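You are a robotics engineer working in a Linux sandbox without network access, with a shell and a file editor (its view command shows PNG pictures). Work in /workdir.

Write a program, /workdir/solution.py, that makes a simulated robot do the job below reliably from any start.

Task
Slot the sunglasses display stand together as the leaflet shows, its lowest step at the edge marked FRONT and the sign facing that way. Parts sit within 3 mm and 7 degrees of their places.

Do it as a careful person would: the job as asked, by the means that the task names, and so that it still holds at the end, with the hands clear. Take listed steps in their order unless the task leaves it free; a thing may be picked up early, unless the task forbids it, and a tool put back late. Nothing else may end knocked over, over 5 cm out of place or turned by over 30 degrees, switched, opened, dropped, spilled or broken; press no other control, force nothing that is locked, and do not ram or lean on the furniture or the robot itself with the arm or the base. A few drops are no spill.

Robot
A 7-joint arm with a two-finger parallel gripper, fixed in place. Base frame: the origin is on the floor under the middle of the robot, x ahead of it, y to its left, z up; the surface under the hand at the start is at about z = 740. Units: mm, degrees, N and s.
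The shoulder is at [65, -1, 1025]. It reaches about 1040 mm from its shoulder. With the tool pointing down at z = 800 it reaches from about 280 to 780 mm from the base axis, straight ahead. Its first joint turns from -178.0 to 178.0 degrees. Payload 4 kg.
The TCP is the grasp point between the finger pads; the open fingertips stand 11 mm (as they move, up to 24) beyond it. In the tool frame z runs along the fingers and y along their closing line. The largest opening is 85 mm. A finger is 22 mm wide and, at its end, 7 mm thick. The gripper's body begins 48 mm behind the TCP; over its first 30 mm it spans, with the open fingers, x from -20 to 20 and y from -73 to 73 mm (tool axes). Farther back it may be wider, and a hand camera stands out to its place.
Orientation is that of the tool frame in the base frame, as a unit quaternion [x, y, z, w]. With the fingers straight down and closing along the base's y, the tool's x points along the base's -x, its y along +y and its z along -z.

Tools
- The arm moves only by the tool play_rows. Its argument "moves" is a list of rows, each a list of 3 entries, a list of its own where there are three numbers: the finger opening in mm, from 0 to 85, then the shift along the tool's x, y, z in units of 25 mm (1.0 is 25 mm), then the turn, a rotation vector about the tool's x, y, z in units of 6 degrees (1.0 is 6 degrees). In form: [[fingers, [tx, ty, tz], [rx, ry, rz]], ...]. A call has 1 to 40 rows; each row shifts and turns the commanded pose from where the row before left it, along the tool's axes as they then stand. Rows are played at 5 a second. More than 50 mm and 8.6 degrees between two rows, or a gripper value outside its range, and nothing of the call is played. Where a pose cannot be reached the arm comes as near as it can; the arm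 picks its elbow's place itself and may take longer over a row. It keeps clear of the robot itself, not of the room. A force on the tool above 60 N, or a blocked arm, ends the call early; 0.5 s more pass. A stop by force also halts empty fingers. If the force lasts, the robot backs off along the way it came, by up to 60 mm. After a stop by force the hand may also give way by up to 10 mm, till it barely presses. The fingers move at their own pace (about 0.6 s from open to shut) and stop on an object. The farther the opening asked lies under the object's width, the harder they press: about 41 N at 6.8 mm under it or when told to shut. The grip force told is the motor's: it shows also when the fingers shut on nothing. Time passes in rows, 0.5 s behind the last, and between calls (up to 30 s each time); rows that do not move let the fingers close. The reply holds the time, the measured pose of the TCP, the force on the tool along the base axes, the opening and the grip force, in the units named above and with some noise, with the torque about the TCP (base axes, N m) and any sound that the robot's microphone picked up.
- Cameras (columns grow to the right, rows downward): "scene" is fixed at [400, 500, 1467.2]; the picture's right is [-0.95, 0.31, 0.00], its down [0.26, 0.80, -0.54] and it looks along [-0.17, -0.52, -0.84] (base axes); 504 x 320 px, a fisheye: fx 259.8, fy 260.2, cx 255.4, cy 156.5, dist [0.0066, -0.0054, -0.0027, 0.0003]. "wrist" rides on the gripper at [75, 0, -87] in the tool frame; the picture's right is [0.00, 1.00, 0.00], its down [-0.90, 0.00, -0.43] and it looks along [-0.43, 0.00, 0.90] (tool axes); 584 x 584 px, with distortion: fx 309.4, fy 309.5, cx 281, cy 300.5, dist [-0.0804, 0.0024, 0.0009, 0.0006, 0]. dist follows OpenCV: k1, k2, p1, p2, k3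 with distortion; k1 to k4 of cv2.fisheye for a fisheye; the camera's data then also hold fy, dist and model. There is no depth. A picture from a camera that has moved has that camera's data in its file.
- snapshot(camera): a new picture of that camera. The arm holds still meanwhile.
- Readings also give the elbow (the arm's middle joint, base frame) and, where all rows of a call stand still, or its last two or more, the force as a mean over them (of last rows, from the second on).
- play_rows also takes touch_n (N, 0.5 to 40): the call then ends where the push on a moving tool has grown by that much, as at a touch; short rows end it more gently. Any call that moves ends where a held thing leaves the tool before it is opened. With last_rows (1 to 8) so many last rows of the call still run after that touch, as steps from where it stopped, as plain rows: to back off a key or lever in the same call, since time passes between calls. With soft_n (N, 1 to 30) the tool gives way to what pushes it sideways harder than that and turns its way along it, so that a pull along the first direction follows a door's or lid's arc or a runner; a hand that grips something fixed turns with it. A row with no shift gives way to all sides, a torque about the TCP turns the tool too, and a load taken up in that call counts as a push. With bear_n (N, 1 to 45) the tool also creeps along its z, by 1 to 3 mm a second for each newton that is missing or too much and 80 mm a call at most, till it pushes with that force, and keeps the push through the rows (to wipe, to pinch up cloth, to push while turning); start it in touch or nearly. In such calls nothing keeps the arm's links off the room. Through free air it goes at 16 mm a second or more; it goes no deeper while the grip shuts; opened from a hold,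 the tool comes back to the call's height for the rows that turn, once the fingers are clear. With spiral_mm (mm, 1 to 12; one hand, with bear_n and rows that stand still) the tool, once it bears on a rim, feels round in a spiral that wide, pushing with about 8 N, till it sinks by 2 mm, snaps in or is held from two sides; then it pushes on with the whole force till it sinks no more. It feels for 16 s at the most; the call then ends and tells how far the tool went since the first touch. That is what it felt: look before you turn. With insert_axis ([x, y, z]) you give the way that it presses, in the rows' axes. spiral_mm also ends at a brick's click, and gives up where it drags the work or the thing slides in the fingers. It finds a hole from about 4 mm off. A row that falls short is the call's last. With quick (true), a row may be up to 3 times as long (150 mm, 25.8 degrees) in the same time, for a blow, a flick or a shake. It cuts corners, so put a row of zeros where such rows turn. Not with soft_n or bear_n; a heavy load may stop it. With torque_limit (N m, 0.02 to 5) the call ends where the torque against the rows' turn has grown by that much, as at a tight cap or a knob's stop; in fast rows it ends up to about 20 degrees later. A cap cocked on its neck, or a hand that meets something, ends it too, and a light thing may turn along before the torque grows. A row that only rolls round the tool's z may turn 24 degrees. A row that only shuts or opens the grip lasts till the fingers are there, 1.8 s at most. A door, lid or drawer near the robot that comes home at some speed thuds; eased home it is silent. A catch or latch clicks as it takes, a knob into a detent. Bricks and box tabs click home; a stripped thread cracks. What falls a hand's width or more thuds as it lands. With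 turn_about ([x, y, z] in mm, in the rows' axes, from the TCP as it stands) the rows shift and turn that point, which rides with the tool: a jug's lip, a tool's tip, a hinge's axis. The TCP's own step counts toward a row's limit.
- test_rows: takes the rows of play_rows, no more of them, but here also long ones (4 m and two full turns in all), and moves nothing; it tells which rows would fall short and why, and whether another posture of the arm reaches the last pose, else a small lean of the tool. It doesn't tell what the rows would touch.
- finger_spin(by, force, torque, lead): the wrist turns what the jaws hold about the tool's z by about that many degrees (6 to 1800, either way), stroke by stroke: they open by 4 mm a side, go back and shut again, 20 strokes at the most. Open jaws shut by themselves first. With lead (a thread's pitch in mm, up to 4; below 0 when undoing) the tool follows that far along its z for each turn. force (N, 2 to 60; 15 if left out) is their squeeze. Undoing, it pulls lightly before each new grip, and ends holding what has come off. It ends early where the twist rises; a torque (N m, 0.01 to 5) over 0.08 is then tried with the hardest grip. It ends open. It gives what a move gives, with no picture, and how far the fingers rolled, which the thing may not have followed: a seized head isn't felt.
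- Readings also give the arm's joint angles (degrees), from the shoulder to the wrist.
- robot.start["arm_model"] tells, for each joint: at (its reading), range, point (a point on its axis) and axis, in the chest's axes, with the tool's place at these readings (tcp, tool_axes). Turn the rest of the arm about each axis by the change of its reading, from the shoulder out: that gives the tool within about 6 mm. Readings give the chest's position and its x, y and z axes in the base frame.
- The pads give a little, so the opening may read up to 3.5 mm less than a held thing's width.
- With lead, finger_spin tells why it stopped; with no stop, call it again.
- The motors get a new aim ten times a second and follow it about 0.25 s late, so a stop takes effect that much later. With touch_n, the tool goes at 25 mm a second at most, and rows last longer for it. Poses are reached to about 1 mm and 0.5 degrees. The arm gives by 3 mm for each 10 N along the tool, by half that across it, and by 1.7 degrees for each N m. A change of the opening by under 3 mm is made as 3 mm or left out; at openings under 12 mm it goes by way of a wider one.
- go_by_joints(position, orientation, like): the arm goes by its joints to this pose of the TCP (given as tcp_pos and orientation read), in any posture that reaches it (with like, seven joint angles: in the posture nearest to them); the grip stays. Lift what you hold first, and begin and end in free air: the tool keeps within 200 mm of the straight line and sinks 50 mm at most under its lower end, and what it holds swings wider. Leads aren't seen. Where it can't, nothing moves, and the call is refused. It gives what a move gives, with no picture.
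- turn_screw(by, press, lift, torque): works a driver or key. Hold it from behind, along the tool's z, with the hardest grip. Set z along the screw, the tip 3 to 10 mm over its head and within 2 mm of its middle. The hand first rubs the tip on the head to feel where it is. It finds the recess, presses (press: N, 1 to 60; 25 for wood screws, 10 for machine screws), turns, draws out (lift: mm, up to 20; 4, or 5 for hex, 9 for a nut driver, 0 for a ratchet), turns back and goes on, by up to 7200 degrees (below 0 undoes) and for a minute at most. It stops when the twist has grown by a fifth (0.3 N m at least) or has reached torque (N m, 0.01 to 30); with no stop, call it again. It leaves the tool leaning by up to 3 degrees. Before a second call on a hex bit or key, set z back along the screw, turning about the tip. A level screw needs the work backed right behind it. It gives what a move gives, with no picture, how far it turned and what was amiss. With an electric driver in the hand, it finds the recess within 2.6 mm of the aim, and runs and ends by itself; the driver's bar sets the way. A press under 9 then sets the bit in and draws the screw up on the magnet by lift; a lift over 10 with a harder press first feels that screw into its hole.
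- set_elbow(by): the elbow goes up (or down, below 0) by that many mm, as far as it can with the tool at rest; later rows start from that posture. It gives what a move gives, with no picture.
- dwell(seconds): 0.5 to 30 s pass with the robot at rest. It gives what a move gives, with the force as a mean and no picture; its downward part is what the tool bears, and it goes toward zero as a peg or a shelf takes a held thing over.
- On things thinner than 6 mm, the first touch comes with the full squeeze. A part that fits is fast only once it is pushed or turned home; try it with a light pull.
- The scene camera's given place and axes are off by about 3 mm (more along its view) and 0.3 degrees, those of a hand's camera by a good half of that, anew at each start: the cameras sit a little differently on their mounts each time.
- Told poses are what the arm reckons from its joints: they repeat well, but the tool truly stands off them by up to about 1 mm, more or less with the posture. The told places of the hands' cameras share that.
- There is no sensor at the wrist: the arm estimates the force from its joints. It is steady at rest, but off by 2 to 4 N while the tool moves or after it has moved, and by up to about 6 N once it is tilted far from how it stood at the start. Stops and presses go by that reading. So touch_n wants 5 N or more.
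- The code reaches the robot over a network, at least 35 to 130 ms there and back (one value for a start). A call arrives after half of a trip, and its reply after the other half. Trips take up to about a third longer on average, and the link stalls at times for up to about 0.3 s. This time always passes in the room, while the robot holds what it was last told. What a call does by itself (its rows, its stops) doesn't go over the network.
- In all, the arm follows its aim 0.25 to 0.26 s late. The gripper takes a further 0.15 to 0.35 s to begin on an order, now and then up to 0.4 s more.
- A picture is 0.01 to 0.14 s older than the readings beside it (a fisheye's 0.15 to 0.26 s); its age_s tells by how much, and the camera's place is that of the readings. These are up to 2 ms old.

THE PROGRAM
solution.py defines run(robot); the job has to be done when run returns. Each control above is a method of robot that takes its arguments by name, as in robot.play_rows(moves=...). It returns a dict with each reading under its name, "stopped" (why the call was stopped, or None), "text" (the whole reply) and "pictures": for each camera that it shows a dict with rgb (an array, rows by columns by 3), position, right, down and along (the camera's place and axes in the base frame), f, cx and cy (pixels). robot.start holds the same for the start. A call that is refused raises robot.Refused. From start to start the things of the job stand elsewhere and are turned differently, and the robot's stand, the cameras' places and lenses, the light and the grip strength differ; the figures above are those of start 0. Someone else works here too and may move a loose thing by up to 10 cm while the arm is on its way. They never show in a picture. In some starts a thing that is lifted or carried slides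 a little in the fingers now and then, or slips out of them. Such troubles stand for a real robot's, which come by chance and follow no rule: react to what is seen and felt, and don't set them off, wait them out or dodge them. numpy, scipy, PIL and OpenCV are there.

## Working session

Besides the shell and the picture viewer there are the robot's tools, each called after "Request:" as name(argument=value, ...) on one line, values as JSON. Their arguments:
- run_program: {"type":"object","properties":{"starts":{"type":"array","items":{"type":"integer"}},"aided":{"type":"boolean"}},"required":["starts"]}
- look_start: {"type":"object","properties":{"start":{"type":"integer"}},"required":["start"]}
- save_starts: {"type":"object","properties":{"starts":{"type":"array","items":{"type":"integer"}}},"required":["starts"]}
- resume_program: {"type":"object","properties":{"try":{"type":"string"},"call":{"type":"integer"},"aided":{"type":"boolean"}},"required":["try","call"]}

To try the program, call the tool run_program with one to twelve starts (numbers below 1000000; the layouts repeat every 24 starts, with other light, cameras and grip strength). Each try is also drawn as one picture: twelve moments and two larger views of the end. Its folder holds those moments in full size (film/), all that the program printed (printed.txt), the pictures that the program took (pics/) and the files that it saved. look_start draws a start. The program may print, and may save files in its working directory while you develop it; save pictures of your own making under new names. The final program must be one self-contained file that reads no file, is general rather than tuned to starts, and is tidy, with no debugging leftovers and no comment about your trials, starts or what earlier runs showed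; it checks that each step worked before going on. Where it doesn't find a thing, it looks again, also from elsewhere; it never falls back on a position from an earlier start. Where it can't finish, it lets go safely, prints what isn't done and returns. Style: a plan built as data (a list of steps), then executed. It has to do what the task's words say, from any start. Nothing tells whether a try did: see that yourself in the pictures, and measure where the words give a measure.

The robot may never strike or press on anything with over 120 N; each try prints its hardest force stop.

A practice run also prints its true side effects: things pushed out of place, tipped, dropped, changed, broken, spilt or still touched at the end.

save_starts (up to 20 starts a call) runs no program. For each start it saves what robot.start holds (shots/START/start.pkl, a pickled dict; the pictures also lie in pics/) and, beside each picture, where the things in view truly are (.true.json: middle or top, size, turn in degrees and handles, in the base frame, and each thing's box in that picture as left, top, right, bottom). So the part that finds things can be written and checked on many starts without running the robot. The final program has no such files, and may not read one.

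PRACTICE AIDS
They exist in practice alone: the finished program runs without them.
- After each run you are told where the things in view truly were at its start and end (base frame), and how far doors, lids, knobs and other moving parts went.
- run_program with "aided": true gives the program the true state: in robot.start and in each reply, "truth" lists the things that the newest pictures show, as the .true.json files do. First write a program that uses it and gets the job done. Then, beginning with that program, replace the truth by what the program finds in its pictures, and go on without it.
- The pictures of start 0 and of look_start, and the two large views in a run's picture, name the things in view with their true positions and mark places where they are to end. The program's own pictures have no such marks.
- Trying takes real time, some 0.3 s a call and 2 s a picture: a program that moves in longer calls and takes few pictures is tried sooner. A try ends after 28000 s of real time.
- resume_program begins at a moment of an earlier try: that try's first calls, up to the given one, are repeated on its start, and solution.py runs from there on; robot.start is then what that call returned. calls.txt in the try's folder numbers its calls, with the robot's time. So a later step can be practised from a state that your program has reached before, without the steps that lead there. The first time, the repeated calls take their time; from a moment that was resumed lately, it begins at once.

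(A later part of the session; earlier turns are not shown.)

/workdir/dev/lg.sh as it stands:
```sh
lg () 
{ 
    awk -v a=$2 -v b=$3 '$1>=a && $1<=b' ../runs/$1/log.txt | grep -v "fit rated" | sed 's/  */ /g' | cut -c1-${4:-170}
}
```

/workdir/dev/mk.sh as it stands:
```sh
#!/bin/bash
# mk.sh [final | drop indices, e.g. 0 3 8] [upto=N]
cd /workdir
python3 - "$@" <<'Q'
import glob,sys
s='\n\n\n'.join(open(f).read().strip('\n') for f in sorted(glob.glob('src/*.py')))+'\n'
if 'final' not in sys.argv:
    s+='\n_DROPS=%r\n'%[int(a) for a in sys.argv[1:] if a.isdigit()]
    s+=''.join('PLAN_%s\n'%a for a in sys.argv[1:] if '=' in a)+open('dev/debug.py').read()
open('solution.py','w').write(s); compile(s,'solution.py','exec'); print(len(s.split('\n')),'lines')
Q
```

Request:
run_program(starts=[220,221,222,223,224,225,226,227,228,229,230,231])

```text
start 220: the program ran to its end; ended at 728 s after 565 calls; force stops 0; side effects: none; picture: runs/036_start220/film.png
truly, at the start (base frame, mm): stepped side middle [85.0, 676.0, 838.0], turned -142.0 degrees; stepped side middle [148.0, 725.0, 838.0], turned -142.0 degrees; cross rail middle [512.0, 181.0, 767.0], turned -62.0 degrees; red nose rest middle [340.0, 190.0, 750.0], turned -108.0 degrees; cross rail middle [563.0, 208.0, 767.0], turned -62.0 degrees; yellow nose rest middle [492.0, 30.0, 772.0], turned 160.0 degrees; cross rail middle [614.0, 236.0, 767.0], turned -62.0 degrees; blue nose rest middle [436.0, 167.0, 772.0], turned -116.0 degrees; header sign middle [17.0, 624.0, 785.0], turned -52.0 degrees; display base middle [335.0, 413.0, 749.0], turned -45.0 degrees
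truly, at the end (base frame, mm): stepped side middle [385.0, 364.0, 832.0], turned -45.0 degrees; stepped side middle [285.0, 462.0, 832.0], turned -45.0 degrees; cross rail middle [296.0, 373.0, 786.0], turned 135.0 degrees; red nose rest middle [296.0, 373.0, 801.0], turned 135.0 degrees; cross rail middle [326.0, 404.0, 824.0], turned 135.0 degrees; yellow nose rest middle [326.0, 404.0, 839.0], turned -45.0 degrees; cross rail middle [357.0, 435.0, 862.0], turned -45.0 degrees; blue nose rest middle [357.0, 435.0, 877.0], turned 135.0 degrees; header sign middle [381.0, 459.0, 922.0], turned -45.0 degrees; display base middle [335.0, 413.0, 749.0], turned -45.0 degrees; right display stand parts board middle [529.0, 190.0, 751.0], turned -62.0 degrees; display stand leaflet middle [546.0, 642.0, 873.0], turned -39.0 degrees
The stand is built.

start 221: the program ran to its end; ended at 826 s after 582 calls; force stops 0; side effects: none; picture: runs/036_start221/film.png
truly, at the start (base frame, mm): stepped side middle [245.0, 598.0, 838.0], turned -116.0 degrees; stepped side middle [280.0, 670.0, 838.0], turned -116.0 degrees; cross rail middle [639.0, 180.0, 767.0], turned -45.0 degrees; red nose rest middle [611.0, -40.0, 750.0], turned 143.0 degrees; cross rail middle [680.0, 221.0, 767.0], turned -45.0 degrees; yellow nose rest middle [678.0, 387.0, 750.0], turned 153.0 degrees; cross rail middle [721.0, 262.0, 767.0], turned -45.0 degrees; blue nose rest middle [573.0, 281.0, 772.0], turned 68.0 degrees; header sign middle [207.0, 521.0, 785.0], turned -26.0 degrees; right display stand parts board middle [653.0, 194.0, 751.0], turned -45.0 degrees
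truly, at the end (base frame, mm): stepped side middle [428.0, 463.0, 832.0], turned -45.0 degrees; stepped side middle [527.0, 364.0, 832.0], turned -45.0 degrees; cross rail middle [468.0, 404.0, 824.0], turned 135.0 degrees; red nose rest middle [438.0, 374.0, 801.0], turned -45.0 degrees; cross rail middle [438.0, 374.0, 786.0], turned 135.0 degrees; yellow nose rest middle [469.0, 404.0, 839.0], turned 135.0 degrees; cross rail middle [499.0, 436.0, 862.0], turned 135.0 degrees; blue nose rest middle [499.0, 436.0, 877.0], turned -45.0 degrees; header sign middle [524.0, 459.0, 922.0], turned -45.0 degrees; display base middle [477.0, 413.0, 749.0], turned -45.0 degrees; right display stand parts board middle [654.0, 194.0, 751.0], turned -45.0 degrees; left display stand parts board middle [242.0, 593.0, 757.0], turned -26.0 degrees; display stand leaflet middle [727.0, 583.0, 873.0], turned -33.0 degrees
The stand is built.

start 222: the program ran to its end; ended at 953 s after 723 calls; force stops 0; side effects: none; picture: runs/036_start222/film.png
truly, at the start (base frame, mm): stepped side middle [110.0, 669.0, 838.0], turned -141.0 degrees; stepped side middle [172.0, 720.0, 838.0], turned -141.0 degrees; cross rail middle [570.0, 180.0, 767.0], turned -42.0 degrees; red nose rest middle [575.0, -36.0, 750.0], turned 74.0 degrees; cross rail middle [609.0, 223.0, 767.0], turned -42.0 degrees; yellow nose rest middle [451.0, 232.0, 772.0], turned 174.0 degrees; cross rail middle [648.0, 266.0, 767.0], turned -42.0 degrees; blue nose rest middle [516.0, 337.0, 750.0], turned -132.0 degrees; header sign middle [44.0, 616.0, 785.0], turned -51.0 degrees; right display stand parts board middle [584.0, 195.0, 751.0], turned -42.0 degrees; display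 base middle [406.0, 413.0, 749.0], turned -45.0 degrees
truly, at the end (base frame, mm): stepped side middle [456.0, 364.0, 832.0], turned -45.0 degrees; stepped side middle [356.0, 463.0, 832.0], turned -45.0 degrees; cross rail middle [428.0, 436.0, 862.0], turned 135.0 degrees; red nose rest middle [366.0, 374.0, 801.0], turned 135.0 degrees; cross rail middle [367.0, 374.0, 786.0], turned 135.0 degrees; yellow nose rest middle [397.0, 405.0, 839.0], turned 135.0 degrees; cross rail middle [397.0, 404.0, 824.0], turned -45.0 degrees; blue nose rest middle [428.0, 436.0, 877.0], turned 135.0 degrees; header sign middle [452.0, 460.0, 922.0], turned -45.0 degrees; display base middle [406.0, 413.0, 749.0], turned -45.0 degrees; left display stand parts board middle [104.0, 665.0, 757.0], turned -51.0 degrees; display stand leaflet middle [677.0, 555.0, 873.0], turned -56.0 degrees
right side: the side does not sit in its place
The stand is built.

start 223: the program ran to its end; ended at 864 s after 678 calls; force stops 0; side effects: none; picture: runs/036_start223/film.png
truly, at the start (base frame, mm): stepped side middle [204.0, 564.0, 838.0], turned -145.0 degrees; stepped side middle [270.0, 609.0, 838.0], turned -145.0 degrees; cross rail middle [583.0, 109.0, 767.0], turned -50.0 degrees; red nose rest middle [454.0, 195.0, 750.0], turned -119.0 degrees; cross rail middle [627.0, 147.0, 767.0], turned -50.0 degrees; yellow nose rest middle [529.0, -32.0, 750.0], turned -88.0 degrees; cross rail middle [671.0, 184.0, 767.0], turned -50.0 degrees; blue nose rest middle [432.0, 42.0, 750.0], turned 174.0 degrees; header sign middle [134.0, 516.0, 785.0], turned -55.0 degrees; left display stand parts board middle [200.0, 561.0, 757.0], turned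 -55.0 degrees; display base middle [406.0, 342.0, 749.0], turned -45.0 degrees
truly, at the end (base frame, mm): stepped side middle [357.0, 392.0, 832.0], turned -45.0 degrees; stepped side middle [456.0, 293.0, 832.0], turned -45.0 degrees; cross rail middle [367.0, 303.0, 786.0], turned -45.0 degrees; red nose rest middle [367.0, 304.0, 801.0], turned 135.0 degrees; cross rail middle [397.0, 333.0, 824.0], turned -45.0 degrees; yellow nose rest middle [397.0, 334.0, 839.0], turned -45.0 degrees; cross rail middle [428.0, 365.0, 862.0], turned 135.0 degrees; blue nose rest middle [428.0, 365.0, 877.0], turned -45.0 degrees; header sign middle [452.0, 389.0, 922.0], turned -45.0 degrees; display base middle [406.0, 342.0, 749.0], turned -45.0 degrees; right display stand parts board middle [598.0, 122.0, 751.0], turned -50.0 degrees; left display stand parts board middle [200.0, 561.0, 757.0], turned -55.0 degrees; display stand leaflet middle [539.0, 624.0, 873.0], turned -42.0 degrees
blue nose rest: a move was stopped in row 5: the held thing left the tool; the commanded pose is now the measured one
The stand is built.

start 224: the program ran to its end; ended at 836 s after 609 calls; force stops 0; side effects: none; picture: runs/036_start224/film.png
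truly, at the start (base frame, mm): stepped side middle [242.0, 609.0, 838.0], turned -151.0 degrees; stepped side middle [312.0, 648.0, 838.0], turned -151.0 degrees; cross rail middle [686.0, 160.0, 767.0], turned -51.0 degrees; red nose rest middle [594.0, 5.0, 750.0], turned 33.0 degrees; cross rail middle [732.0, 197.0, 767.0], turned -51.0 degrees; yellow nose rest middle [579.0, 215.0, 772.0], turned 170.0 degrees; cross rail middle [777.0, 233.0, 767.0], turned -51.0 degrees; blue nose rest middle [649.0, 97.0, 772.0], turned 52.0 degrees; header sign middle [168.0, 568.0, 785.0], turned -61.0 degrees; display base middle [477.0, 413.0, 749.0], turned -45.0 degrees; left display stand parts board middle [238.0, 607.0, 757.0], turned -61.0 degrees
truly, at the end (base frame, mm): stepped side middle [526.0, 363.0, 832.0], turned -45.0 degrees; stepped side middle [427.0, 462.0, 832.0], turned -45.0 degrees; cross rail middle [437.0, 373.0, 786.0], turned 135.0 degrees; red nose rest middle [437.0, 373.0, 801.0], turned -45.0 degrees; cross rail middle [468.0, 403.0, 824.0], turned -45.0 degrees; yellow nose rest middle [468.0, 403.0, 839.0], turned -45.0 degrees; cross rail middle [498.0, 435.0, 862.0], turned -45.0 degrees; blue nose rest middle [499.0, 434.0, 877.0], turned 135.0 degrees; header sign middle [523.0, 459.0, 922.0], turned -45.0 degrees; right display stand parts board middle [701.0, 172.0, 751.0], turned -51.0 degrees; display base middle [477.0, 413.0, 749.0], turned -45.0 degrees
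sign: the sign is not where it was
The stand is built.

start 225: the program ran to its end; ended at 492 s after 359 calls; force stops 0; side effects: none; picture: runs/036_start225/film.png
truly, at the start (base frame, mm): stepped side middle [249.0, 634.0, 838.0], turned -133.0 degrees; stepped side middle [303.0, 693.0, 838.0], turned -133.0 degrees; cross rail middle [595.0, 212.0, 767.0], turned -41.0 degrees; red nose rest middle [548.0, 116.0, 772.0], turned -169.0 degrees; cross rail middle [634.0, 256.0, 767.0], turned -41.0 degrees; yellow nose rest middle [630.0, 82.0, 772.0], turned -15.0 degrees; cross rail middle [672.0, 299.0, 767.0], turned -41.0 degrees; blue nose rest middle [616.0, 310.0, 772.0], turned -60.0 degrees; header sign middle [191.0, 572.0, 785.0], turned -43.0 degrees; right display stand parts board middle [609.0, 227.0, 751.0], turned -41.0 degrees; display base middle [441.0, 448.0, 749.0], turned -45.0 degrees
truly, at the end (base frame, mm): stepped side middle [392.0, 498.0, 832.0], turned -45.0 degrees; stepped side middle [491.0, 399.0, 832.0], turned -45.0 degrees; cross rail middle [463.0, 470.0, 862.0], turned 135.0 degrees; red nose rest middle [402.0, 409.0, 801.0], turned 135.0 degrees; cross rail middle [402.0, 409.0, 786.0], turned -45.0 degrees; yellow nose rest middle [433.0, 440.0, 839.0], turned -45.0 degrees; cross rail middle [433.0, 439.0, 824.0], turned -45.0 degrees; blue nose rest middle [463.0, 470.0, 877.0], turned -45.0 degrees; header sign middle [488.0, 495.0, 922.0], turned -45.0 degrees; right display stand parts board middle [609.0, 227.0, 751.0], turned -41.0 degrees; display base middle [441.0, 448.0, 749.0], turned -45.0 degrees
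The stand is built.

start 226: the program ran to its end; ended at 1218 s after 823 calls; force stops 0; side effects: none; picture: runs/036_start226/film.png
truly, at the start (base frame, mm): stepped side middle [133.0, 725.0, 838.0], turned -157.0 degrees; stepped side middle [206.0, 756.0, 838.0], turned -157.0 degrees; cross rail middle [606.0, 241.0, 767.0], turned -58.0 degrees; red nose rest middle [608.0, 181.0, 772.0], turned -44.0 degrees; cross rail middle [655.0, 272.0, 767.0], turned -58.0 degrees; yellow nose rest middle [615.0, 129.0, 772.0], turned 98.0 degrees; cross rail middle [704.0, 303.0, 767.0], turned -58.0 degrees; blue nose rest middle [562.0, 116.0, 772.0], turned 16.0 degrees; header sign middle [54.0, 692.0, 785.0], turned -67.0 degrees; display base middle [406.0, 484.0, 749.0], turned -45.0 degrees; right display stand parts board middle [622.0, 252.0, 751.0], turned -58.0 degrees
truly, at the end (base frame, mm): stepped side middle [456.0, 434.0, 832.0], turned -45.0 degrees; stepped side middle [357.0, 533.0, 832.0], turned -45.0 degrees; cross rail middle [367.0, 444.0, 786.0], turned -45.0 degrees; red nose rest middle [367.0, 444.0, 801.0], turned 135.0 degrees; cross rail middle [397.0, 474.0, 824.0], turned 135.0 degrees; yellow nose rest middle [397.0, 474.0, 839.0], turned -45.0 degrees; cross rail middle [428.0, 506.0, 862.0], turned 135.0 degrees; blue nose rest middle [428.0, 506.0, 877.0], turned -45.0 degrees; header sign middle [453.0, 530.0, 922.0], turned -45.0 degrees; display base middle [406.0, 484.0, 749.0], turned -45.0 degrees; right display stand parts board middle [622.0, 251.0, 751.0], turned -58.0 degrees; display stand leaflet middle [625.0, 677.0, 873.0], turned -40.0 degrees
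top rail: a move was stopped in row 5: the held thing left the tool; the commanded pose is now the measured one
top rail: the rail does not show in the fingers
top rail: the rail does not show in the fingers
sign: the sign is caught on something
The stand is built.

start 227: the program ran to its end; ended at 981 s after 712 calls; force stops 0; side effects: none; picture: runs/036_start227/film.png
truly, at the start (base frame, mm): stepped side middle [143.0, 657.0, 838.0], turned -154.0 degrees; stepped side middle [215.0, 692.0, 838.0], turned -154.0 degrees; cross rail middle [567.0, 188.0, 767.0], turned -49.0 degrees; red nose rest middle [446.0, 193.0, 772.0], turned -176.0 degrees; cross rail middle [611.0, 227.0, 767.0], turned -49.0 degrees; yellow nose rest middle [496.0, 67.0, 750.0], turned 130.0 degrees; cross rail middle [654.0, 265.0, 767.0], turned -49.0 degrees; blue nose rest middle [498.0, 282.0, 772.0], turned 50.0 degrees; header sign middle [67.0, 619.0, 785.0], turned -64.0 degrees; left display stand parts board middle [139.0, 655.0, 757.0], turned -64.0 degrees; display base middle [406.0, 413.0, 749.0], turned -45.0 degrees
truly, at the end (base frame, mm): stepped side middle [455.0, 363.0, 832.0], turned -45.0 degrees; stepped side middle [357.0, 462.0, 832.0], turned -45.0 degrees; cross rail middle [366.0, 374.0, 786.0], turned 135.0 degrees; red nose rest middle [366.0, 374.0, 801.0], turned -45.0 degrees; cross rail middle [397.0, 404.0, 824.0], turned 135.0 degrees; yellow nose rest middle [397.0, 403.0, 839.0], turned -45.0 degrees; cross rail middle [428.0, 435.0, 862.0], turned 135.0 degrees; blue nose rest middle [428.0, 435.0, 877.0], turned -45.0 degrees; header sign middle [452.0, 459.0, 922.0], turned -45.0 degrees; display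 base middle [406.0, 413.0, 749.0], turned -45.0 degrees; right display stand parts board middle [583.0, 202.0, 751.0], turned -48.0 degrees; display stand leaflet middle [627.0, 555.0, 873.0], turned -46.0 degrees
red nose rest: a move was stopped in row 1: the held thing left the tool; the commanded pose is now the measured one
blue nose rest: a move was stopped in row 5: the held thing left the tool; the commanded pose is now the measured one
The stand is built.

start 228: the program ran to its end; ended at 870 s after 645 calls; force stops 0; side effects: none; picture: runs/036_start228/film.png
truly, at the start (base frame, mm): stepped side middle [65.0, 721.0, 838.0], turned -113.0 degrees; stepped side middle [96.0, 794.0, 838.0], turned -113.0 degrees; cross rail middle [493.0, 229.0, 767.0], turned -53.0 degrees; red nose rest middle [659.0, 394.0, 750.0], turned -100.0 degrees; cross rail middle [539.0, 264.0, 767.0], turned -53.0 degrees; yellow nose rest middle [676.0, 329.0, 750.0], turned -151.0 degrees; cross rail middle [586.0, 298.0, 767.0], turned -53.0 degrees; blue nose rest middle [451.0, 416.0, 751.0], turned 141.0 degrees; header sign middle [31.0, 643.0, 785.0], turned -23.0 degrees
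truly, at the end (base frame, mm): stepped side middle [286.0, 534.0, 832.0], turned -45.0 degrees; stepped side middle [385.0, 435.0, 832.0], turned -45.0 degrees; cross rail middle [296.0, 445.0, 786.0], turned 135.0 degrees; red nose rest middle [296.0, 445.0, 801.0], turned 135.0 degrees; cross rail middle [326.0, 475.0, 824.0], turned -45.0 degrees; yellow nose rest middle [326.0, 476.0, 839.0], turned 135.0 degrees; cross rail middle [357.0, 506.0, 862.0], turned -45.0 degrees; blue nose rest middle [357.0, 507.0, 877.0], turned -45.0 degrees; header sign middle [382.0, 530.0, 922.0], turned -45.0 degrees; display base middle [335.0, 484.0, 749.0], turned -45.0 degrees; right display stand parts board middle [509.0, 241.0, 751.0], turned -53.0 degrees; display stand leaflet middle [566.0, 663.0, 873.0], turned -42.0 degrees
The stand is built.

start 229: the program ran to its end; ended at 819 s after 585 calls; force stops 0; side effects: none; picture: runs/036_start229/film.png
truly, at the start (base frame, mm): stepped side middle [64.0, 750.0, 838.0], turned -130.0 degrees; stepped side middle [115.0, 811.0, 838.0], turned -130.0 degrees; cross rail middle [523.0, 271.0, 767.0], turned -51.0 degrees; red nose rest middle [415.0, 265.0, 772.0], turned 36.0 degrees; cross rail middle [568.0, 308.0, 767.0], turned -51.0 degrees; yellow nose rest middle [461.0, 198.0, 772.0], turned 132.0 degrees; cross rail middle [614.0, 344.0, 767.0], turned -51.0 degrees; blue nose rest middle [453.0, 416.0, 750.0], turned -26.0 degrees; header sign middle [9.0, 685.0, 785.0], turned -40.0 degrees; right display stand parts board middle [539.0, 284.0, 751.0], turned -51.0 degrees; display base middle [335.0, 484.0, 749.0], turned -45.0 degrees
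truly, at the end (base frame, mm): stepped side middle [285.0, 533.0, 832.0], turned -45.0 degrees; stepped side middle [384.0, 434.0, 832.0], turned -45.0 degrees; cross rail middle [295.0, 444.0, 786.0], turned 135.0 degrees; red nose rest middle [295.0, 444.0, 801.0], turned -44.0 degrees; cross rail middle [326.0, 475.0, 824.0], turned -45.0 degrees; yellow nose rest middle [326.0, 474.0, 839.0], turned 135.0 degrees; cross rail middle [357.0, 505.0, 862.0], turned 135.0 degrees; blue nose rest middle [357.0, 505.0, 877.0], turned 136.0 degrees; header sign middle [381.0, 529.0, 922.0], turned -45.0 degrees; display base middle [335.0, 484.0, 749.0], turned -45.0 degrees; right display stand parts board middle [538.0, 283.0, 751.0], turned -51.0 degrees; display stand leaflet middle [574.0, 680.0, 873.0], turned -29.0 degrees
The stand is built.

start 230: the program ran to its end; ended at 1141 s after 816 calls; force stops 0; side effects: none; picture: runs/036_start230/film.png
truly, at the start (base frame, mm): stepped side middle [150.0, 693.0, 838.0], turned -119.0 degrees; stepped side middle [189.0, 763.0, 838.0], turned -119.0 degrees; cross rail middle [615.0, 209.0, 767.0], turned -45.0 degrees; red nose rest middle [576.0, 183.0, 772.0], turned -95.0 degrees; cross rail middle [656.0, 250.0, 767.0], turned -45.0 degrees; yellow nose rest middle [717.0, 377.0, 751.0], turned -155.0 degrees; cross rail middle [697.0, 291.0, 767.0], turned -45.0 degrees; blue nose rest middle [573.0, 15.0, 750.0], turned 11.0 degrees; header sign middle [109.0, 619.0, 785.0], turned -29.0 degrees; display base middle [441.0, 448.0, 749.0], turned -45.0 degrees; right display stand parts board middle [629.0, 223.0, 751.0], turned -45.0 degrees; display stand leaflet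 middle [693.0, 595.0, 873.0], turned -51.0 degrees
truly, at the end (base frame, mm): stepped side middle [391.0, 497.0, 832.0], turned -45.0 degrees; stepped side middle [491.0, 399.0, 832.0], turned -45.0 degrees; cross rail middle [432.0, 439.0, 824.0], turned -45.0 degrees; red nose rest middle [402.0, 407.0, 801.0], turned 135.0 degrees; cross rail middle [402.0, 408.0, 786.0], turned -45.0 degrees; yellow nose rest middle [432.0, 439.0, 839.0], turned 136.0 degrees; cross rail middle [463.0, 470.0, 862.0], turned 135.0 degrees; blue nose rest middle [463.0, 471.0, 877.0], turned 135.0 degrees; header sign middle [487.0, 494.0, 922.0], turned -45.0 degrees; display base middle [441.0, 448.0, 749.0], turned -45.0 degrees; display stand leaflet middle [693.0, 595.0, 873.0], turned -51.0 degrees; right display stand parts board middle [627.0, 222.0, 751.0], turned -45.0 degrees
left side: the side does not sit in its place
yellow nose rest: a move was stopped in row 5: the held thing left the tool; the commanded pose is now the measured one
sign: the sign is not in the fingers
The stand is built.

start 231: the program ran to its end; ended at 722 s after 531 calls; force stops 0; side effects: none; picture: runs/036_start231/film.png
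truly, at the start (base frame, mm): stepped side middle [96.0, 698.0, 838.0], turned -119.0 degrees; stepped side middle [135.0, 768.0, 838.0], turned -119.0 degrees; cross rail middle [525.0, 202.0, 767.0], turned -41.0 degrees; red nose rest middle [390.0, 222.0, 772.0], turned 115.0 degrees; cross rail middle [563.0, 246.0, 767.0], turned -41.0 degrees; yellow nose rest middle [500.0, 403.0, 750.0], turned 65.0 degrees; cross rail middle [601.0, 290.0, 767.0], turned -41.0 degrees; blue nose rest middle [523.0, 100.0, 772.0], turned 104.0 degrees; header sign middle [55.0, 624.0, 785.0], turned -29.0 degrees; right display stand parts board middle [538.0, 217.0, 751.0], turned -41.0 degrees
truly, at the end (base frame, mm): stepped side middle [286.0, 533.0, 832.0], turned -45.0 degrees; stepped side middle [385.0, 434.0, 832.0], turned -45.0 degrees; cross rail middle [358.0, 506.0, 862.0], turned 135.0 degrees; red nose rest middle [297.0, 443.0, 804.0], turned 136.0 degrees; cross rail middle [296.0, 444.0, 786.0], turned 135.0 degrees; yellow nose rest middle [327.0, 475.0, 839.0], turned -45.0 degrees; cross rail middle [327.0, 475.0, 824.0], turned -45.0 degrees; blue nose rest middle [359.0, 506.0, 877.0], turned 135.0 degrees; header sign middle [382.0, 530.0, 922.0], turned -45.0 degrees; right display stand parts board middle [538.0, 217.0, 751.0], turned -41.0 degrees
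The stand is built.
```

```bash
cd /workdir; ls runs/036_start231 runs/036_start231/pics | head -150 | tr '\n' ' '; grep -n snapshot runs/036_start231/calls.txt | tr '\n' ';' | cut -c1-4000
```

```text
runs/036_start231: calls.txt film film.png pics printed.txt solution.py  runs/036_start231/pics: 000_scene.json 000_scene.png 000_wrist.json 000_wrist.png 005_wrist.json 005_wrist.png 017_wrist.json 017_wrist.png 020_wrist.json 020_wrist.png 022_wrist.json 022_wrist.png 026_wrist.json 026_wrist.png 031_wrist.json 031_wrist.png 038_wrist.json 038_wrist.png 046_wrist.json 046_wrist.png 053_wrist.json 053_wrist.png 060_wrist.json 060_wrist.png 076_wrist.json 076_wrist.png 083_wrist.json 083_wrist.png 090_wrist.json 090_wrist.png 096_wrist.json 096_wrist.png 111_wrist.json 111_wrist.png 116_wrist.json 116_wrist.png 123_wrist.json 123_wrist.png 138_wrist.json 138_wrist.png 153_wrist.json 153_wrist.png 170_wrist.json 170_wrist.png 173_wrist.json 173_wrist.png 179_wrist.json 179_wrist.png 186_wrist.json 186_wrist.png 197_wrist.json 197_wrist.png 200_wrist.json 200_wrist.png 207_wrist.json 207_wrist.png 211_wrist.json 211_wrist.png 225_wrist.json 225_wrist.png 234_wrist.json 234_wrist.png 241_wrist.json 241_wrist.png 248_wrist.json 248_wrist.png 259_wrist.json 259_wrist.png 264_wrist.json 264_wrist.png 281_wrist.json 281_wrist.png 300_wrist.json 300_wrist.png 309_wrist.json 309_wrist.png 311_wrist.json 311_wrist.png 325_wrist.json 325_wrist.png 329_wrist.json 329_wrist.png 343_wrist.json 343_wrist.png 355_wrist.json 355_wrist.png 365_wrist.json 365_wrist.png 382_wrist.json 382_wrist.png 399_wrist.json 399_wrist.png 415_wrist.json 415_wrist.png 417_wrist.json 417_wrist.png 428_wrist.json 428_wrist.png 437_wrist.json 437_wrist.png 450_wrist.json 450_wrist.png 460_wrist.json 460_wrist.png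 469_wrist.json 469_wrist.png 478_wrist.json 478_wrist.png 487_wrist.json 487_wrist.png 500_wrist.json 500_wrist.png 527_wrist.json 527_wrist.png 533_wrist.json 533_wrist.png 539_wrist.json 539_wrist.png 545_wrist.json 545_wrist.png 549_wrist.json 549_wrist.png 562_wrist.json 562_wrist.png 570_wrist.json 570_wrist.png 575_wrist.json 575_wrist.png 577_wrist.json 577_wrist.png 581_wrist.json 581_wrist.png 4:4 10.0 s snapshot;14:14 23.4 s snapshot;16:16 26.8 s snapshot;18:18 29.3 s snapshot;21:21 37.3 s snapshot;25:25 42.5 s snapshot;31:31 48.9 s snapshot;37:37 59.7 s snapshot;43:43 67.1 s snapshot;49:49 74.2 s snapshot;62:62 89.0 s snapshot;68:68 96.1 s snapshot;74:74 104.3 s snapshot;79:79 111.0 s snapshot;92:92 126.0 s snapshot;96:96 132.2 s snapshot;102:102 140.4 s snapshot;115:115 156.4 s snapshot;128:128 173.3 s snapshot;143:143 194.5 s snapshot;146:146 197.6 s snapshot;151:151 206.4 s snapshot;157:157 218.2 s snapshot;167:167 232.3 s snapshot;170:170 236.1 s snapshot;176:176 243.4 s snapshot;180:180 249.4 s snapshot;193:193 265.8 s snapshot;201:201 276.9 s snapshot;207:207 284.2 s snapshot;214:214 294.6 s snapshot;224:224 309.2 s snapshot;228:228 313.9 s snapshot;244:244 337.1 s snapshot;262:262 363.7 s snapshot;270:270 374.6 s snapshot;272:272 375.8 s snapshot;285:285 391.2 s snapshot;289:289 396.9 s snapshot;302:302 416.0 s snapshot;314:314 429.8 s snapshot;323:323 442.8 s snapshot;339:339 468.6 s snapshot;355:355 492.2 s snapshot;370:370 507.7 s snapshot;372:372 510.1 s snapshot;382:382 523.7 s snapshot;390:390 534.6 s snapshot;403:403 550.3 s snapshot;412:412 561.1 s snapshot;421:421 573.4 s snapshot;430:430 586.0 s snapshot;438:438 597.8 s snapshot;451:451 613.4 s snapshot;473:473 640.8 s snapshot;479:479 647.3 s snapshot;484:484 656.4 s snapshot;490:490 663.9 s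 snapshot;494:494 670.9 s snapshot;507:507 688.2 s snapshot;514:514 698.2 s snapshot;519:519 704.4 s snapshot;521:521 707.9 s snapshot;525:525 712.2 s snapshot;
```

View /workdir/runs/036_start231/film.png

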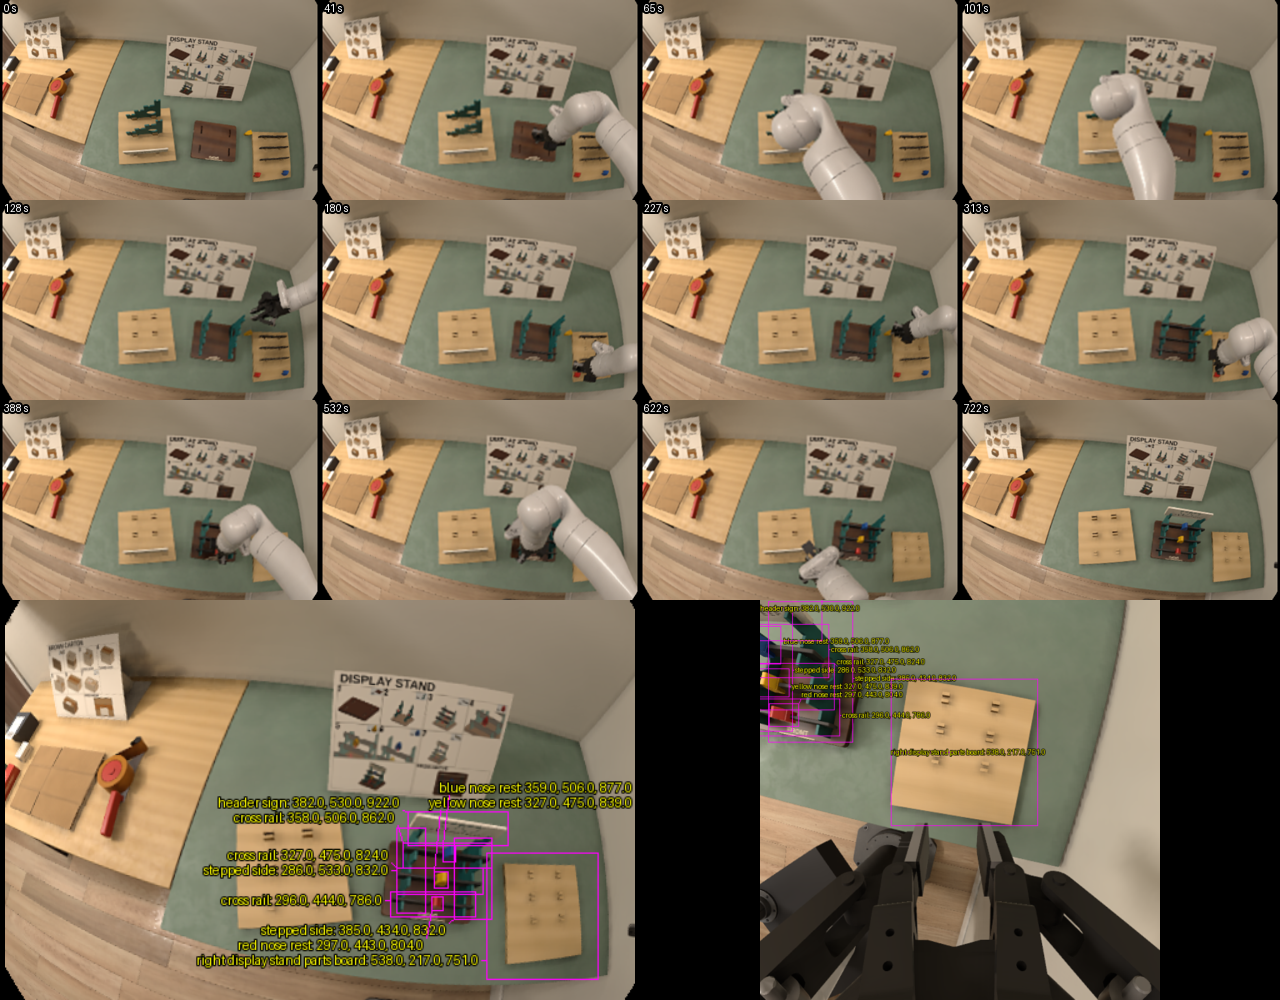

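```bash
cd /workdir; sed -n 270,304p runs/036_start231/calls.txt | cut -c1-200; python3 - <<'E'
import cv2,numpy as np
d='/workdir/runs/036_start231/pics/'
ims=[cv2.imread(d+f'{k}_wrist.png') for k in ('311','325','329','343','355','575')]
cv2.imwrite('/workdir/dev/a.png',np.vstack([np.hstack(ims[:3]),np.hstack(ims[3:])]))
E
```

```text
270 374.6 s snapshot
271 375.8 s play_rows
272 375.8 s snapshot
273 377.0 s play_rows
274 378.4 s play_rows
275 379.1 s play_rows
276 379.8 s play_rows
277 380.6 s play_rows
278 381.3 s play_rows
279 384.8 s play_rows
280 385.9 s play_rows
281 386.9 s play_rows
282 388.0 s play_rows
283 389.6 s dwell
284 391.1 s play_rows
285 391.2 s snapshot
286 393.6 s play_rows
287 395.6 s play_rows
288 396.9 s play_rows
289 396.9 s snapshot
290 397.8 s play_rows
291 400.7 s play_rows
292 402.0 s play_rows
293 403.8 s play_rows
294 406.0 s play_rows
295 407.5 s play_rows
296 408.7 s set_elbow
297 410.5 s play_rows
298 411.6 s set_elbow
299 413.2 s play_rows
300 414.9 s play_rows
301 415.9 s set_elbow
302 416.0 s snapshot
303 416.8 s play_rows
304 418.1 s play_rows
```

View /workdir/dev/a.png

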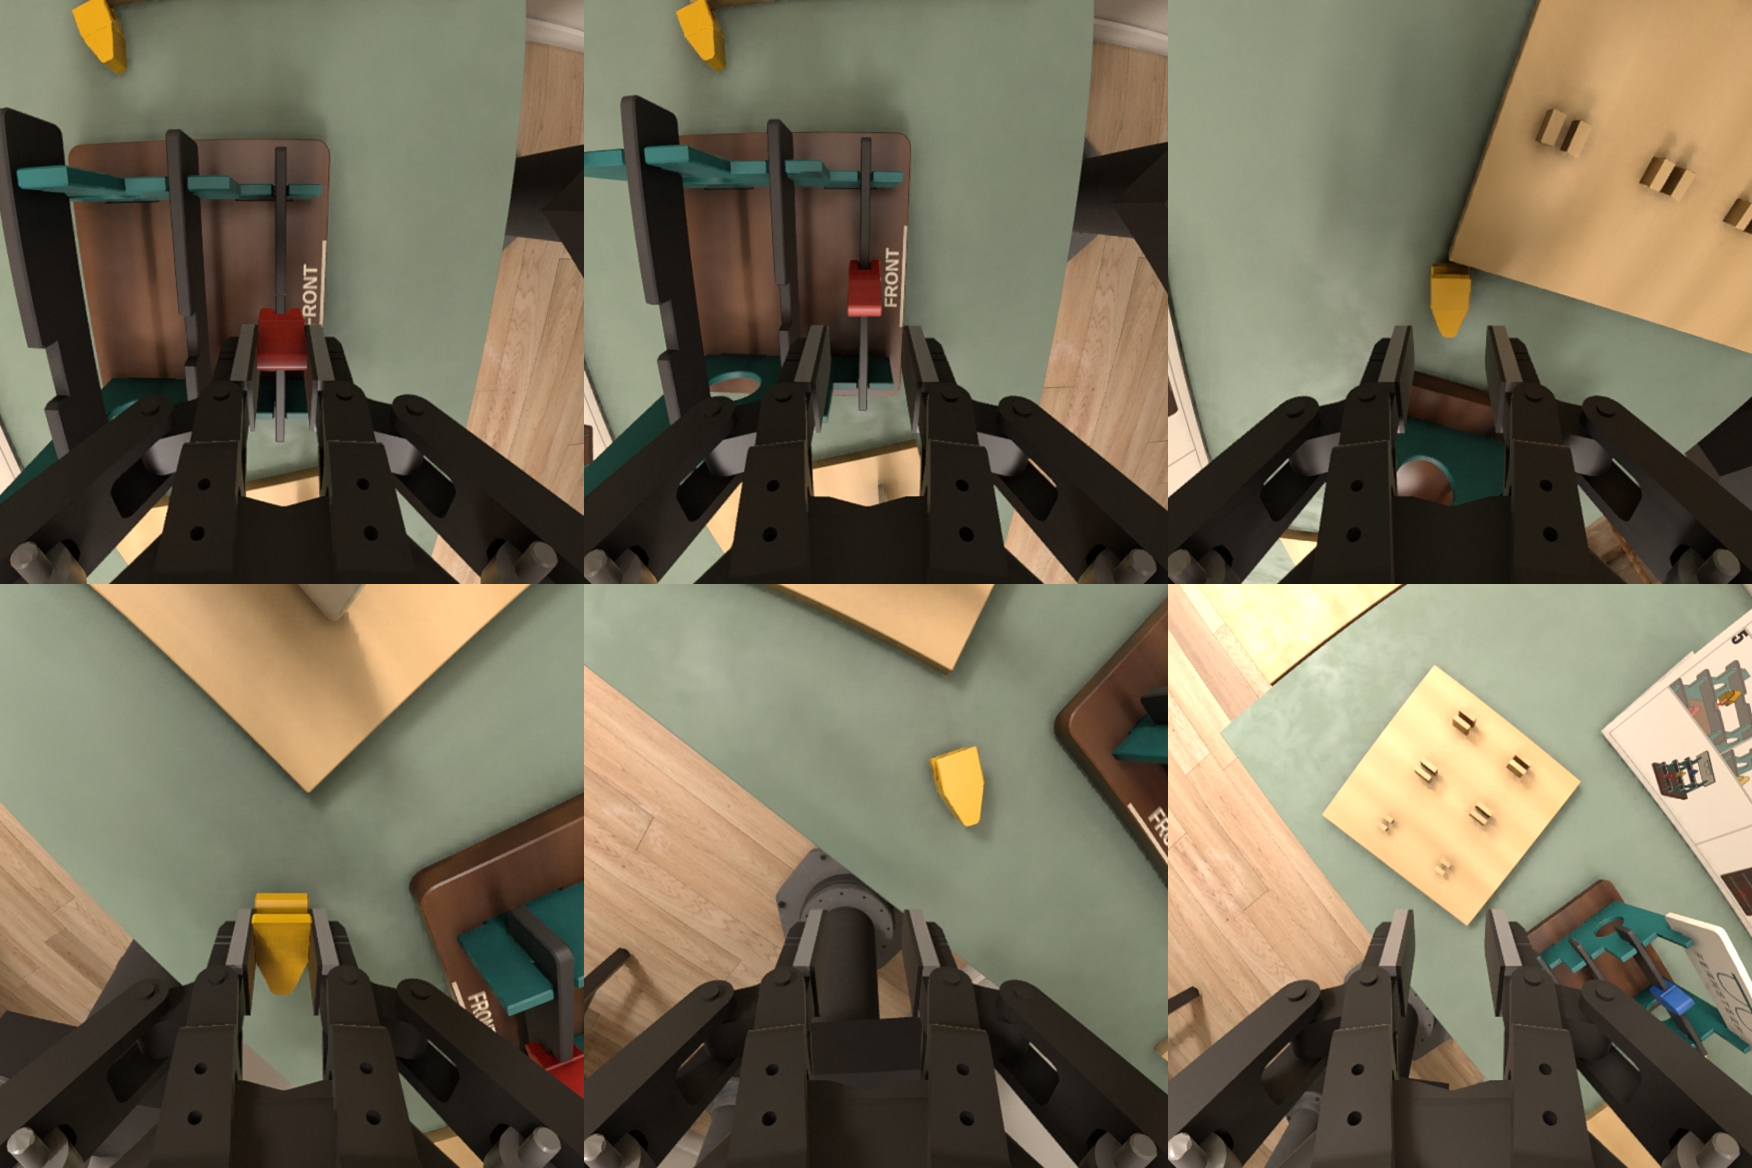

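```bash
cd /workdir; cat > solution.py <<'E'
import json
def run(robot):
    print(robot.start['text'][:900])
    r=robot.snapshot(camera='wrist')
    for t in r['truth']:
        if 'red' in json.dumps(t) or 'rail' in json.dumps(t): print(json.dumps(t)[:300])
E
```

```text
(no output)
```

Request:
resume_program(try="036_start231", call=281, aided=true)

```text
start 231: the program ran to its end; ended at 387 s after 1 calls; force stops 0; side effects: display rest red is still touched; picture: runs/037_start231/film.png
truly, at the start (base frame, mm): stepped side middle [96.0, 698.0, 838.0], turned -119.0 degrees; stepped side middle [135.0, 768.0, 838.0], turned -119.0 degrees; cross rail middle [525.0, 202.0, 767.0], turned -41.0 degrees; red nose rest middle [390.0, 222.0, 772.0], turned 115.0 degrees; cross rail middle [563.0, 246.0, 767.0], turned -41.0 degrees; yellow nose rest middle [500.0, 403.0, 750.0], turned 65.0 degrees; cross rail middle [601.0, 290.0, 767.0], turned -41.0 degrees; blue nose rest middle [523.0, 100.0, 772.0], turned 104.0 degrees; header sign middle [55.0, 624.0, 785.0], turned -29.0 degrees; right display stand parts board middle [538.0, 217.0, 751.0], turned -41.0 degrees
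truly, at the end (base frame, mm): stepped side middle [286.0, 533.0, 832.0], turned -45.0 degrees; stepped side middle [385.0, 434.0, 832.0], turned -45.0 degrees; cross rail middle [358.0, 506.0, 862.0], turned 135.0 degrees; red nose rest middle [298.0, 441.0, 810.0], turned 135.0 degrees; cross rail middle [296.0, 444.0, 786.0], turned 135.0 degrees; yellow nose rest middle [500.0, 403.0, 750.0], turned 65.0 degrees; cross rail middle [326.0, 475.0, 824.0], turned -45.0 degrees; header sign middle [55.0, 624.0, 785.0], turned -29.0 degrees; display base middle [335.0, 484.0, 749.0], turned -45.0 degrees; left display stand parts board middle [94.0, 694.0, 757.0], turned -29.0 degrees; right display stand parts board middle [538.0, 217.0, 751.0], turned -41.0 degrees; display stand leaflet middle [506.0, 757.0, 873.0], turned -40.0 degrees
clock: 386.9
tcp_pos: [297.0, 443.1, 835.8]
orientation: [0.921, -0.38, 0.08, 0.034]
force: [-0.1, -1.1, 3.7]
ft_torque: [0.15, -0.02, -0.05]
grip_width: 19.7
finger_force: 26.5
joint angles: [63.6, 41.7, -6.2, 87.9, 16.1, 55.8, -123.0]
elbow: [189.1, 247.9, 1338.9]
joints allow a turn about the tool's z of: [110.0, -330.0]
chest position: [0.1, -0.0, 1024.9]
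chest axes: [[1.0, 0.0, 0.0], [0.0, 1.0, 0.0], [0.0, 0.0, 1.0]]
{"name": "cross rail", "centre": [358.0, 506.0, 862.0], "size": [184.0, 6.0, 30.0], "yaw": 135.0, "tilt": 0, "foot_top_z": [847.0, 877.0]}
{"name": "red nose rest", "centre": [298.0, 441.0, 810.0], "size": [22.0, 20.0, 40.0], "yaw": 135.0, "tilt": 4, "foot_top_z": [789.0, 830.0]}
{"name": "cross rail", "centre": [296.0, 444.0, 786.0], "size": [184.0, 6.0, 30.0], "yaw": 135.0, "tilt": 0, "foot_top_z": [771.0, 801.0]}
{"name": "cross rail", "centre": [326.0, 475.0, 824.0], "size": [184.0, 6.0, 30.0], "yaw": -45.0, "tilt": 0, "foot_top_z": [809.0, 839.0]}
```

Request:
resume_program(try="036_start231", call=285, aided=true)

```text
start 231: the program ran to its end; ended at 391 s after 1 calls; force stops 0; side effects: none; picture: runs/038_start231/film.png
truly, at the start (base frame, mm): stepped side middle [96.0, 698.0, 838.0], turned -119.0 degrees; stepped side middle [135.0, 768.0, 838.0], turned -119.0 degrees; cross rail middle [525.0, 202.0, 767.0], turned -41.0 degrees; red nose rest middle [390.0, 222.0, 772.0], turned 115.0 degrees; cross rail middle [563.0, 246.0, 767.0], turned -41.0 degrees; yellow nose rest middle [500.0, 403.0, 750.0], turned 65.0 degrees; cross rail middle [601.0, 290.0, 767.0], turned -41.0 degrees; blue nose rest middle [523.0, 100.0, 772.0], turned 104.0 degrees; header sign middle [55.0, 624.0, 785.0], turned -29.0 degrees; right display stand parts board middle [538.0, 217.0, 751.0], turned -41.0 degrees
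truly, at the end (base frame, mm): stepped side middle [286.0, 533.0, 832.0], turned -45.0 degrees; stepped side middle [385.0, 434.0, 832.0], turned -45.0 degrees; cross rail middle [358.0, 506.0, 862.0], turned 135.0 degrees; red nose rest middle [296.0, 443.0, 804.0], turned 136.0 degrees; cross rail middle [296.0, 444.0, 786.0], turned 135.0 degrees; yellow nose rest middle [500.0, 403.0, 750.0], turned 65.0 degrees; cross rail middle [326.0, 475.0, 824.0], turned -45.0 degrees; header sign middle [55.0, 624.0, 785.0], turned -29.0 degrees; display base middle [335.0, 484.0, 749.0], turned -45.0 degrees; left display stand parts board middle [94.0, 694.0, 757.0], turned -29.0 degrees; right display stand parts board middle [538.0, 217.0, 751.0], turned -41.0 degrees; display stand leaflet middle [506.0, 757.0, 873.0], turned -40.0 degrees
taken
{"name": "cross rail", "centre": [358.0, 506.0, 862.0], "size": [184.0, 6.0, 30.0], "yaw": 135.0, "tilt": 0, "foot_top_z": [847.0, 877.0]}
{"name": "red nose rest", "centre": [296.0, 443.0, 804.0], "size": [22.0, 20.0, 40.0], "yaw": 136.0, "tilt": 23, "foot_top_z": [782.0, 827.0]}
{"name": "cross rail", "centre": [296.0, 444.0, 786.0], "size": [184.0, 6.0, 30.0], "yaw": 135.0, "tilt": 0, "foot_top_z": [771.0, 801.0]}
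{"name": "cross rail", "centre": [326.0, 475.0, 824.0], "size": [184.0, 6.0, 30.0], "yaw": -45.0, "tilt": 0, "foot_top_z": [809.0, 839.0]}
```

```bash
cd /workdir; dev/mk.sh
```

```text
2487 lines
```

Request:
run_program(starts=[231])

```text
start 231: the program ran to its end; ended at 680 s after 517 calls; force stops 0; side effects: none; picture: runs/039_start231/film.png
truly, at the start (base frame, mm): stepped side middle [96.0, 698.0, 838.0], turned -119.0 degrees; stepped side middle [135.0, 768.0, 838.0], turned -119.0 degrees; cross rail middle [525.0, 202.0, 767.0], turned -41.0 degrees; red nose rest middle [390.0, 222.0, 772.0], turned 115.0 degrees; cross rail middle [563.0, 246.0, 767.0], turned -41.0 degrees; yellow nose rest middle [500.0, 403.0, 750.0], turned 65.0 degrees; cross rail middle [601.0, 290.0, 767.0], turned -41.0 degrees; blue nose rest middle [523.0, 100.0, 772.0], turned 104.0 degrees; header sign middle [55.0, 624.0, 785.0], turned -29.0 degrees; right display stand parts board middle [538.0, 217.0, 751.0], turned -41.0 degrees
truly, at the end (base frame, mm): stepped side middle [286.0, 533.0, 832.0], turned -45.0 degrees; stepped side middle [385.0, 434.0, 832.0], turned -45.0 degrees; cross rail middle [357.0, 505.0, 862.0], turned 135.0 degrees; red nose rest middle [296.0, 443.0, 801.0], turned 135.0 degrees; cross rail middle [296.0, 443.0, 786.0], turned 135.0 degrees; yellow nose rest middle [326.0, 475.0, 839.0], turned 135.0 degrees; cross rail middle [326.0, 475.0, 824.0], turned -45.0 degrees; blue nose rest middle [357.0, 505.0, 877.0], turned 135.0 degrees; header sign middle [381.0, 530.0, 922.0], turned -45.0 degrees; right display stand parts board middle [538.0, 217.0, 751.0], turned -41.0 degrees
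The stand is built.
```

```bash
cd /workdir; cat runs/036_start231/pics/309_wrist.json | tr -d ' \n'; echo; grep -n 'calib ' runs/039_start231/log.txt; cd dev; . lg.sh; lg 039_start231 300 385 170 | grep -v 'went\|swing'; sed -n 40,80p lib.py
```

```text
{"position":[331.1,405.4,968.0],"right":[-0.7049,-0.7093,-0.0041],"down":[-0.6903,0.6846,0.234],"along":[-0.1632,0.1678,-0.9723],"f":309.4,"cx":281.0,"cy":300.5,"fy":309.5,"dist":[-0.0804,0.0024,0.0009,0.0006,0],"model":"radial","age_s":0.035}
30:  45.8   calib [-1.38  1.87  0.54] [-0.07 -0.    0.01] [335.62 482.91 739.99] -45.2
 301.0 look#31 accept<put<carry
 301.0 fit shows_home BASE 6 [ 0.25 -0.04 0. 0. 0. -0.05] 987 0.86 0.82 ok
 301.0 fit shows_home RAIL 1 [ 0.21 0.11 0.25 -0.51 0.1 0.08] 153 0.86 0.8 ok
 301.0 DONE top rail
 305.6 look#32 look_at<looks<inspect_rest
 328.8 look#33 look_at<looks<inspect_rest
 328.8 settle red nose rest True [389.8 220.8 772.2] up [ 0. -0. 1.]
 328.8 transfer red nose rest lean [12. 0.] > [12. 0.] w 20 30 tcp in part [-4. 0. 46.] lift [ 0. 0. 32.] to stand [296. 443. 781.] up [0. 0. 1.]
 331.1 grip 30 -> 30.0 0.1
 352.6 look#34 reach_for<carry<advance
 352.6 fit reach_for REST 1 [-1.47 0.58 0.02 -0.01 -0.05 -0.08] 72 0.93 0.91 ok
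 352.6 took True
 356.2 play glide<feel<take 11 z 797.6 aim 797.9 F [-0.2, 0.2, -0.6] w 30.0 0.1 []
 357.4 grip 0 -> 19.7 26.7
 359.2 play glide<feel<lift 6 z 829.5 aim 829.9 F [-0.3, -1.2, -1.6] w 19.7 26.9 []
 363.4 look#35 aim_at<put<carry
 363.4 fit hold [ 0.17 0.13 0.1 -0.22 0.79 0. ] 56 0.62 0.52
 363.4 fit hold [-0.44 0.13 -0.27 -0.28 2.4 0.06] 58 0.85 0.79
 363.4 fit hold [-0.94 0.12 0.4 -0.27 2.77 0.07] 58 0.86 0.84
 363.4 hold [-0.44 0.13 -0.27] [-0.28 2.4 0.06]
 363.4 fit measure_spot BASE 6 [-0.19 0.2 0. 0. 0. 0.32] 668 0.82 0.79 ok
 363.4 fit measure_spot RAIL 1 [ 0.1 -0.17 0. 0. 0. 0. ] 98 0.9 0.89 ok
 364.7 look#36 aim_at<put<carry
 364.7 fit hold [-0.1 -0.08 -0.07 0.15 0.19 0.01] 58 0.74 0.69
 364.7 fit hold [-0.21 -0.08 -0.04 0.15 0.37 0.01] 58 0.8 0.7
 364.7 fit hold [-0.45 -0.08 0.29 0.15 0.52 0.01] 58 0.8 0.7
 364.7 hold [-0.21 -0.08 -0.04] [0.15 0.37 0.01]
 364.7 fit measure_spot BASE 6 [-0.24 -0. 0. 0. 0. -0.11] 670 0.83 0.78 ok
 364.7 fit measure_spot RAIL 1 [-0.07 -0. 0. 0. 0. 0. ] 101 0.9 0.63 ok
 367.2 play glide<feel<put 4 z 850.5 aim 851.1 F [-0.9, 1.6, 0.8] w 19.7 26.3 []
 373.9 play glide<feel<lower 19 stopped in row 15: the force on the tool changed by as much as was ask z 827.0 aim 814.1 F [-1.4, -0.5, 2.3] w 19.7 27.0 []
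 375.0 play glide<lower<put 3 z 826.8 aim 823.1 F [-2.0, -1.8, 8.5] w 19.7 27.0 []
 376.0 play glide<lower<put 2 z 826.9 aim 826.1 F [-0.4, 0.4, 3.1] w 19.7 26.9 []
 376.0 lower True above home 0.8
 377.1 grip 30 -> 30.5 0.1
 380.4 look#37 accept<put<carry
 380.4 fit shows_home BASE 7 [ 0.29 -0.25 0. 0. 0. -0.02] 834 0.81 0.79 ok
 380.4 fit shows_home REST 1 [ 0.33 0.04 -0.24 0.1 -1.18 0.12] 68 0.9 0.79 ok
 380.4 DONE red nose rest
 380.4 transfer yellow nose rest lean [5. 0.] > [ 5. -0.] w 22 31 tcp in part [ 0. 19. 15.] lift [ 0. 0. 32.] to table [162. 449. 750.] up [0. 1. 0.]
 382.8 grip 31 -> 30.5 0.0
    x0=np.r_[m.values,np.zeros(6*len(vs))]
    m=align([(v,BASE,[handof(v)]) for v in vs],lambda x:model(x0+x),[3,3,1,1,2,2,2,.2,.2,.2]+[.2,.2,.2,.02,.02,.02]*len(vs),False)
    x=x0+m.values
    return f(x),x,m
def calibrated(run,idx,B):
    vs=views(run); P,x,m=calib([vs[i] for i in idx],B)
    for v in vs: v.camera=v.told@pose(x[4:7],x[7:10])
    return vs,P
def edge_report(shape,items,normal=Y,minn=6):
    acc={}
    for v,place,others in items:
        t=Trace(v,shape,place,[handof(v)]+others,5)
        if not len(t.points): continue
        miss,w=t.nearest(np.zeros(len(t.points)))
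        idx=[np.flatnonzero((shape.points==p).all(1))[0] for p in t.points]
        for i,k in enumerate(idx):
            p,tg=shape.points[k],shape.tangents[k]
            n=np.cross(normal,tg)
            if np.linalg.norm(n)<.9 or abs(miss[i])>3 or w[i]<.4: continue
            if np.abs(n).max()<.999: continue
            ax=np.abs(n).argmax(); n=np.eye(3)[ax]
            g=(v.project(apply(place,p+.1*n))-t.pixels[i])@t.normals[i]/.1
            if abs(g)>.6: acc.setdefault(('xyz'[ax],round(p[ax],1)),[]).append(miss[i]/g)
    print('; '.join(f'{k[0]}={k[1]}: {k[1]+np.median(d):.2f} ({len(d)},{np.std(d):.1f})' for k,d in sorted(acc.items()) if len(d)>=minn))
_P0=pickle.load(open('/workdir/shots/0/start.pkl','rb'))['pictures']['wrist']
def tagged(run):
    out=[]
    for s in shots(run):
        v=View(dict(_P0,rgb=s['rgb']),s['tool'],s['opening']); v.camera=s['camera']; v.tag=s['tag']; v.extra=s; out.append(v)
    return out
def startof(s): return pickle.load(open(f'/workdir/shots/{s}/start.pkl','rb'))
def truthof(s):
    T={}
    for f in glob.glob(f'/workdir/shots/{s}/pics/*.true.json'):
        for t in json.load(open(f))['things']: T[(t['name'],tuple(t['centre']))]=t
    return list(T.values())
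def startview(s):
    st=startof(s); return View(st['pictures']['wrist'],pose_of(Rotation.from_quat(st['orientation']).as_matrix(),st['tcp_pos']),85.)
def truth_scene(s,upto=0):
    st=startof(s); sc=Scene(Kinematics(st)); T=truthof(s)
    b=[t for t in T if t['name']=='display base']
```

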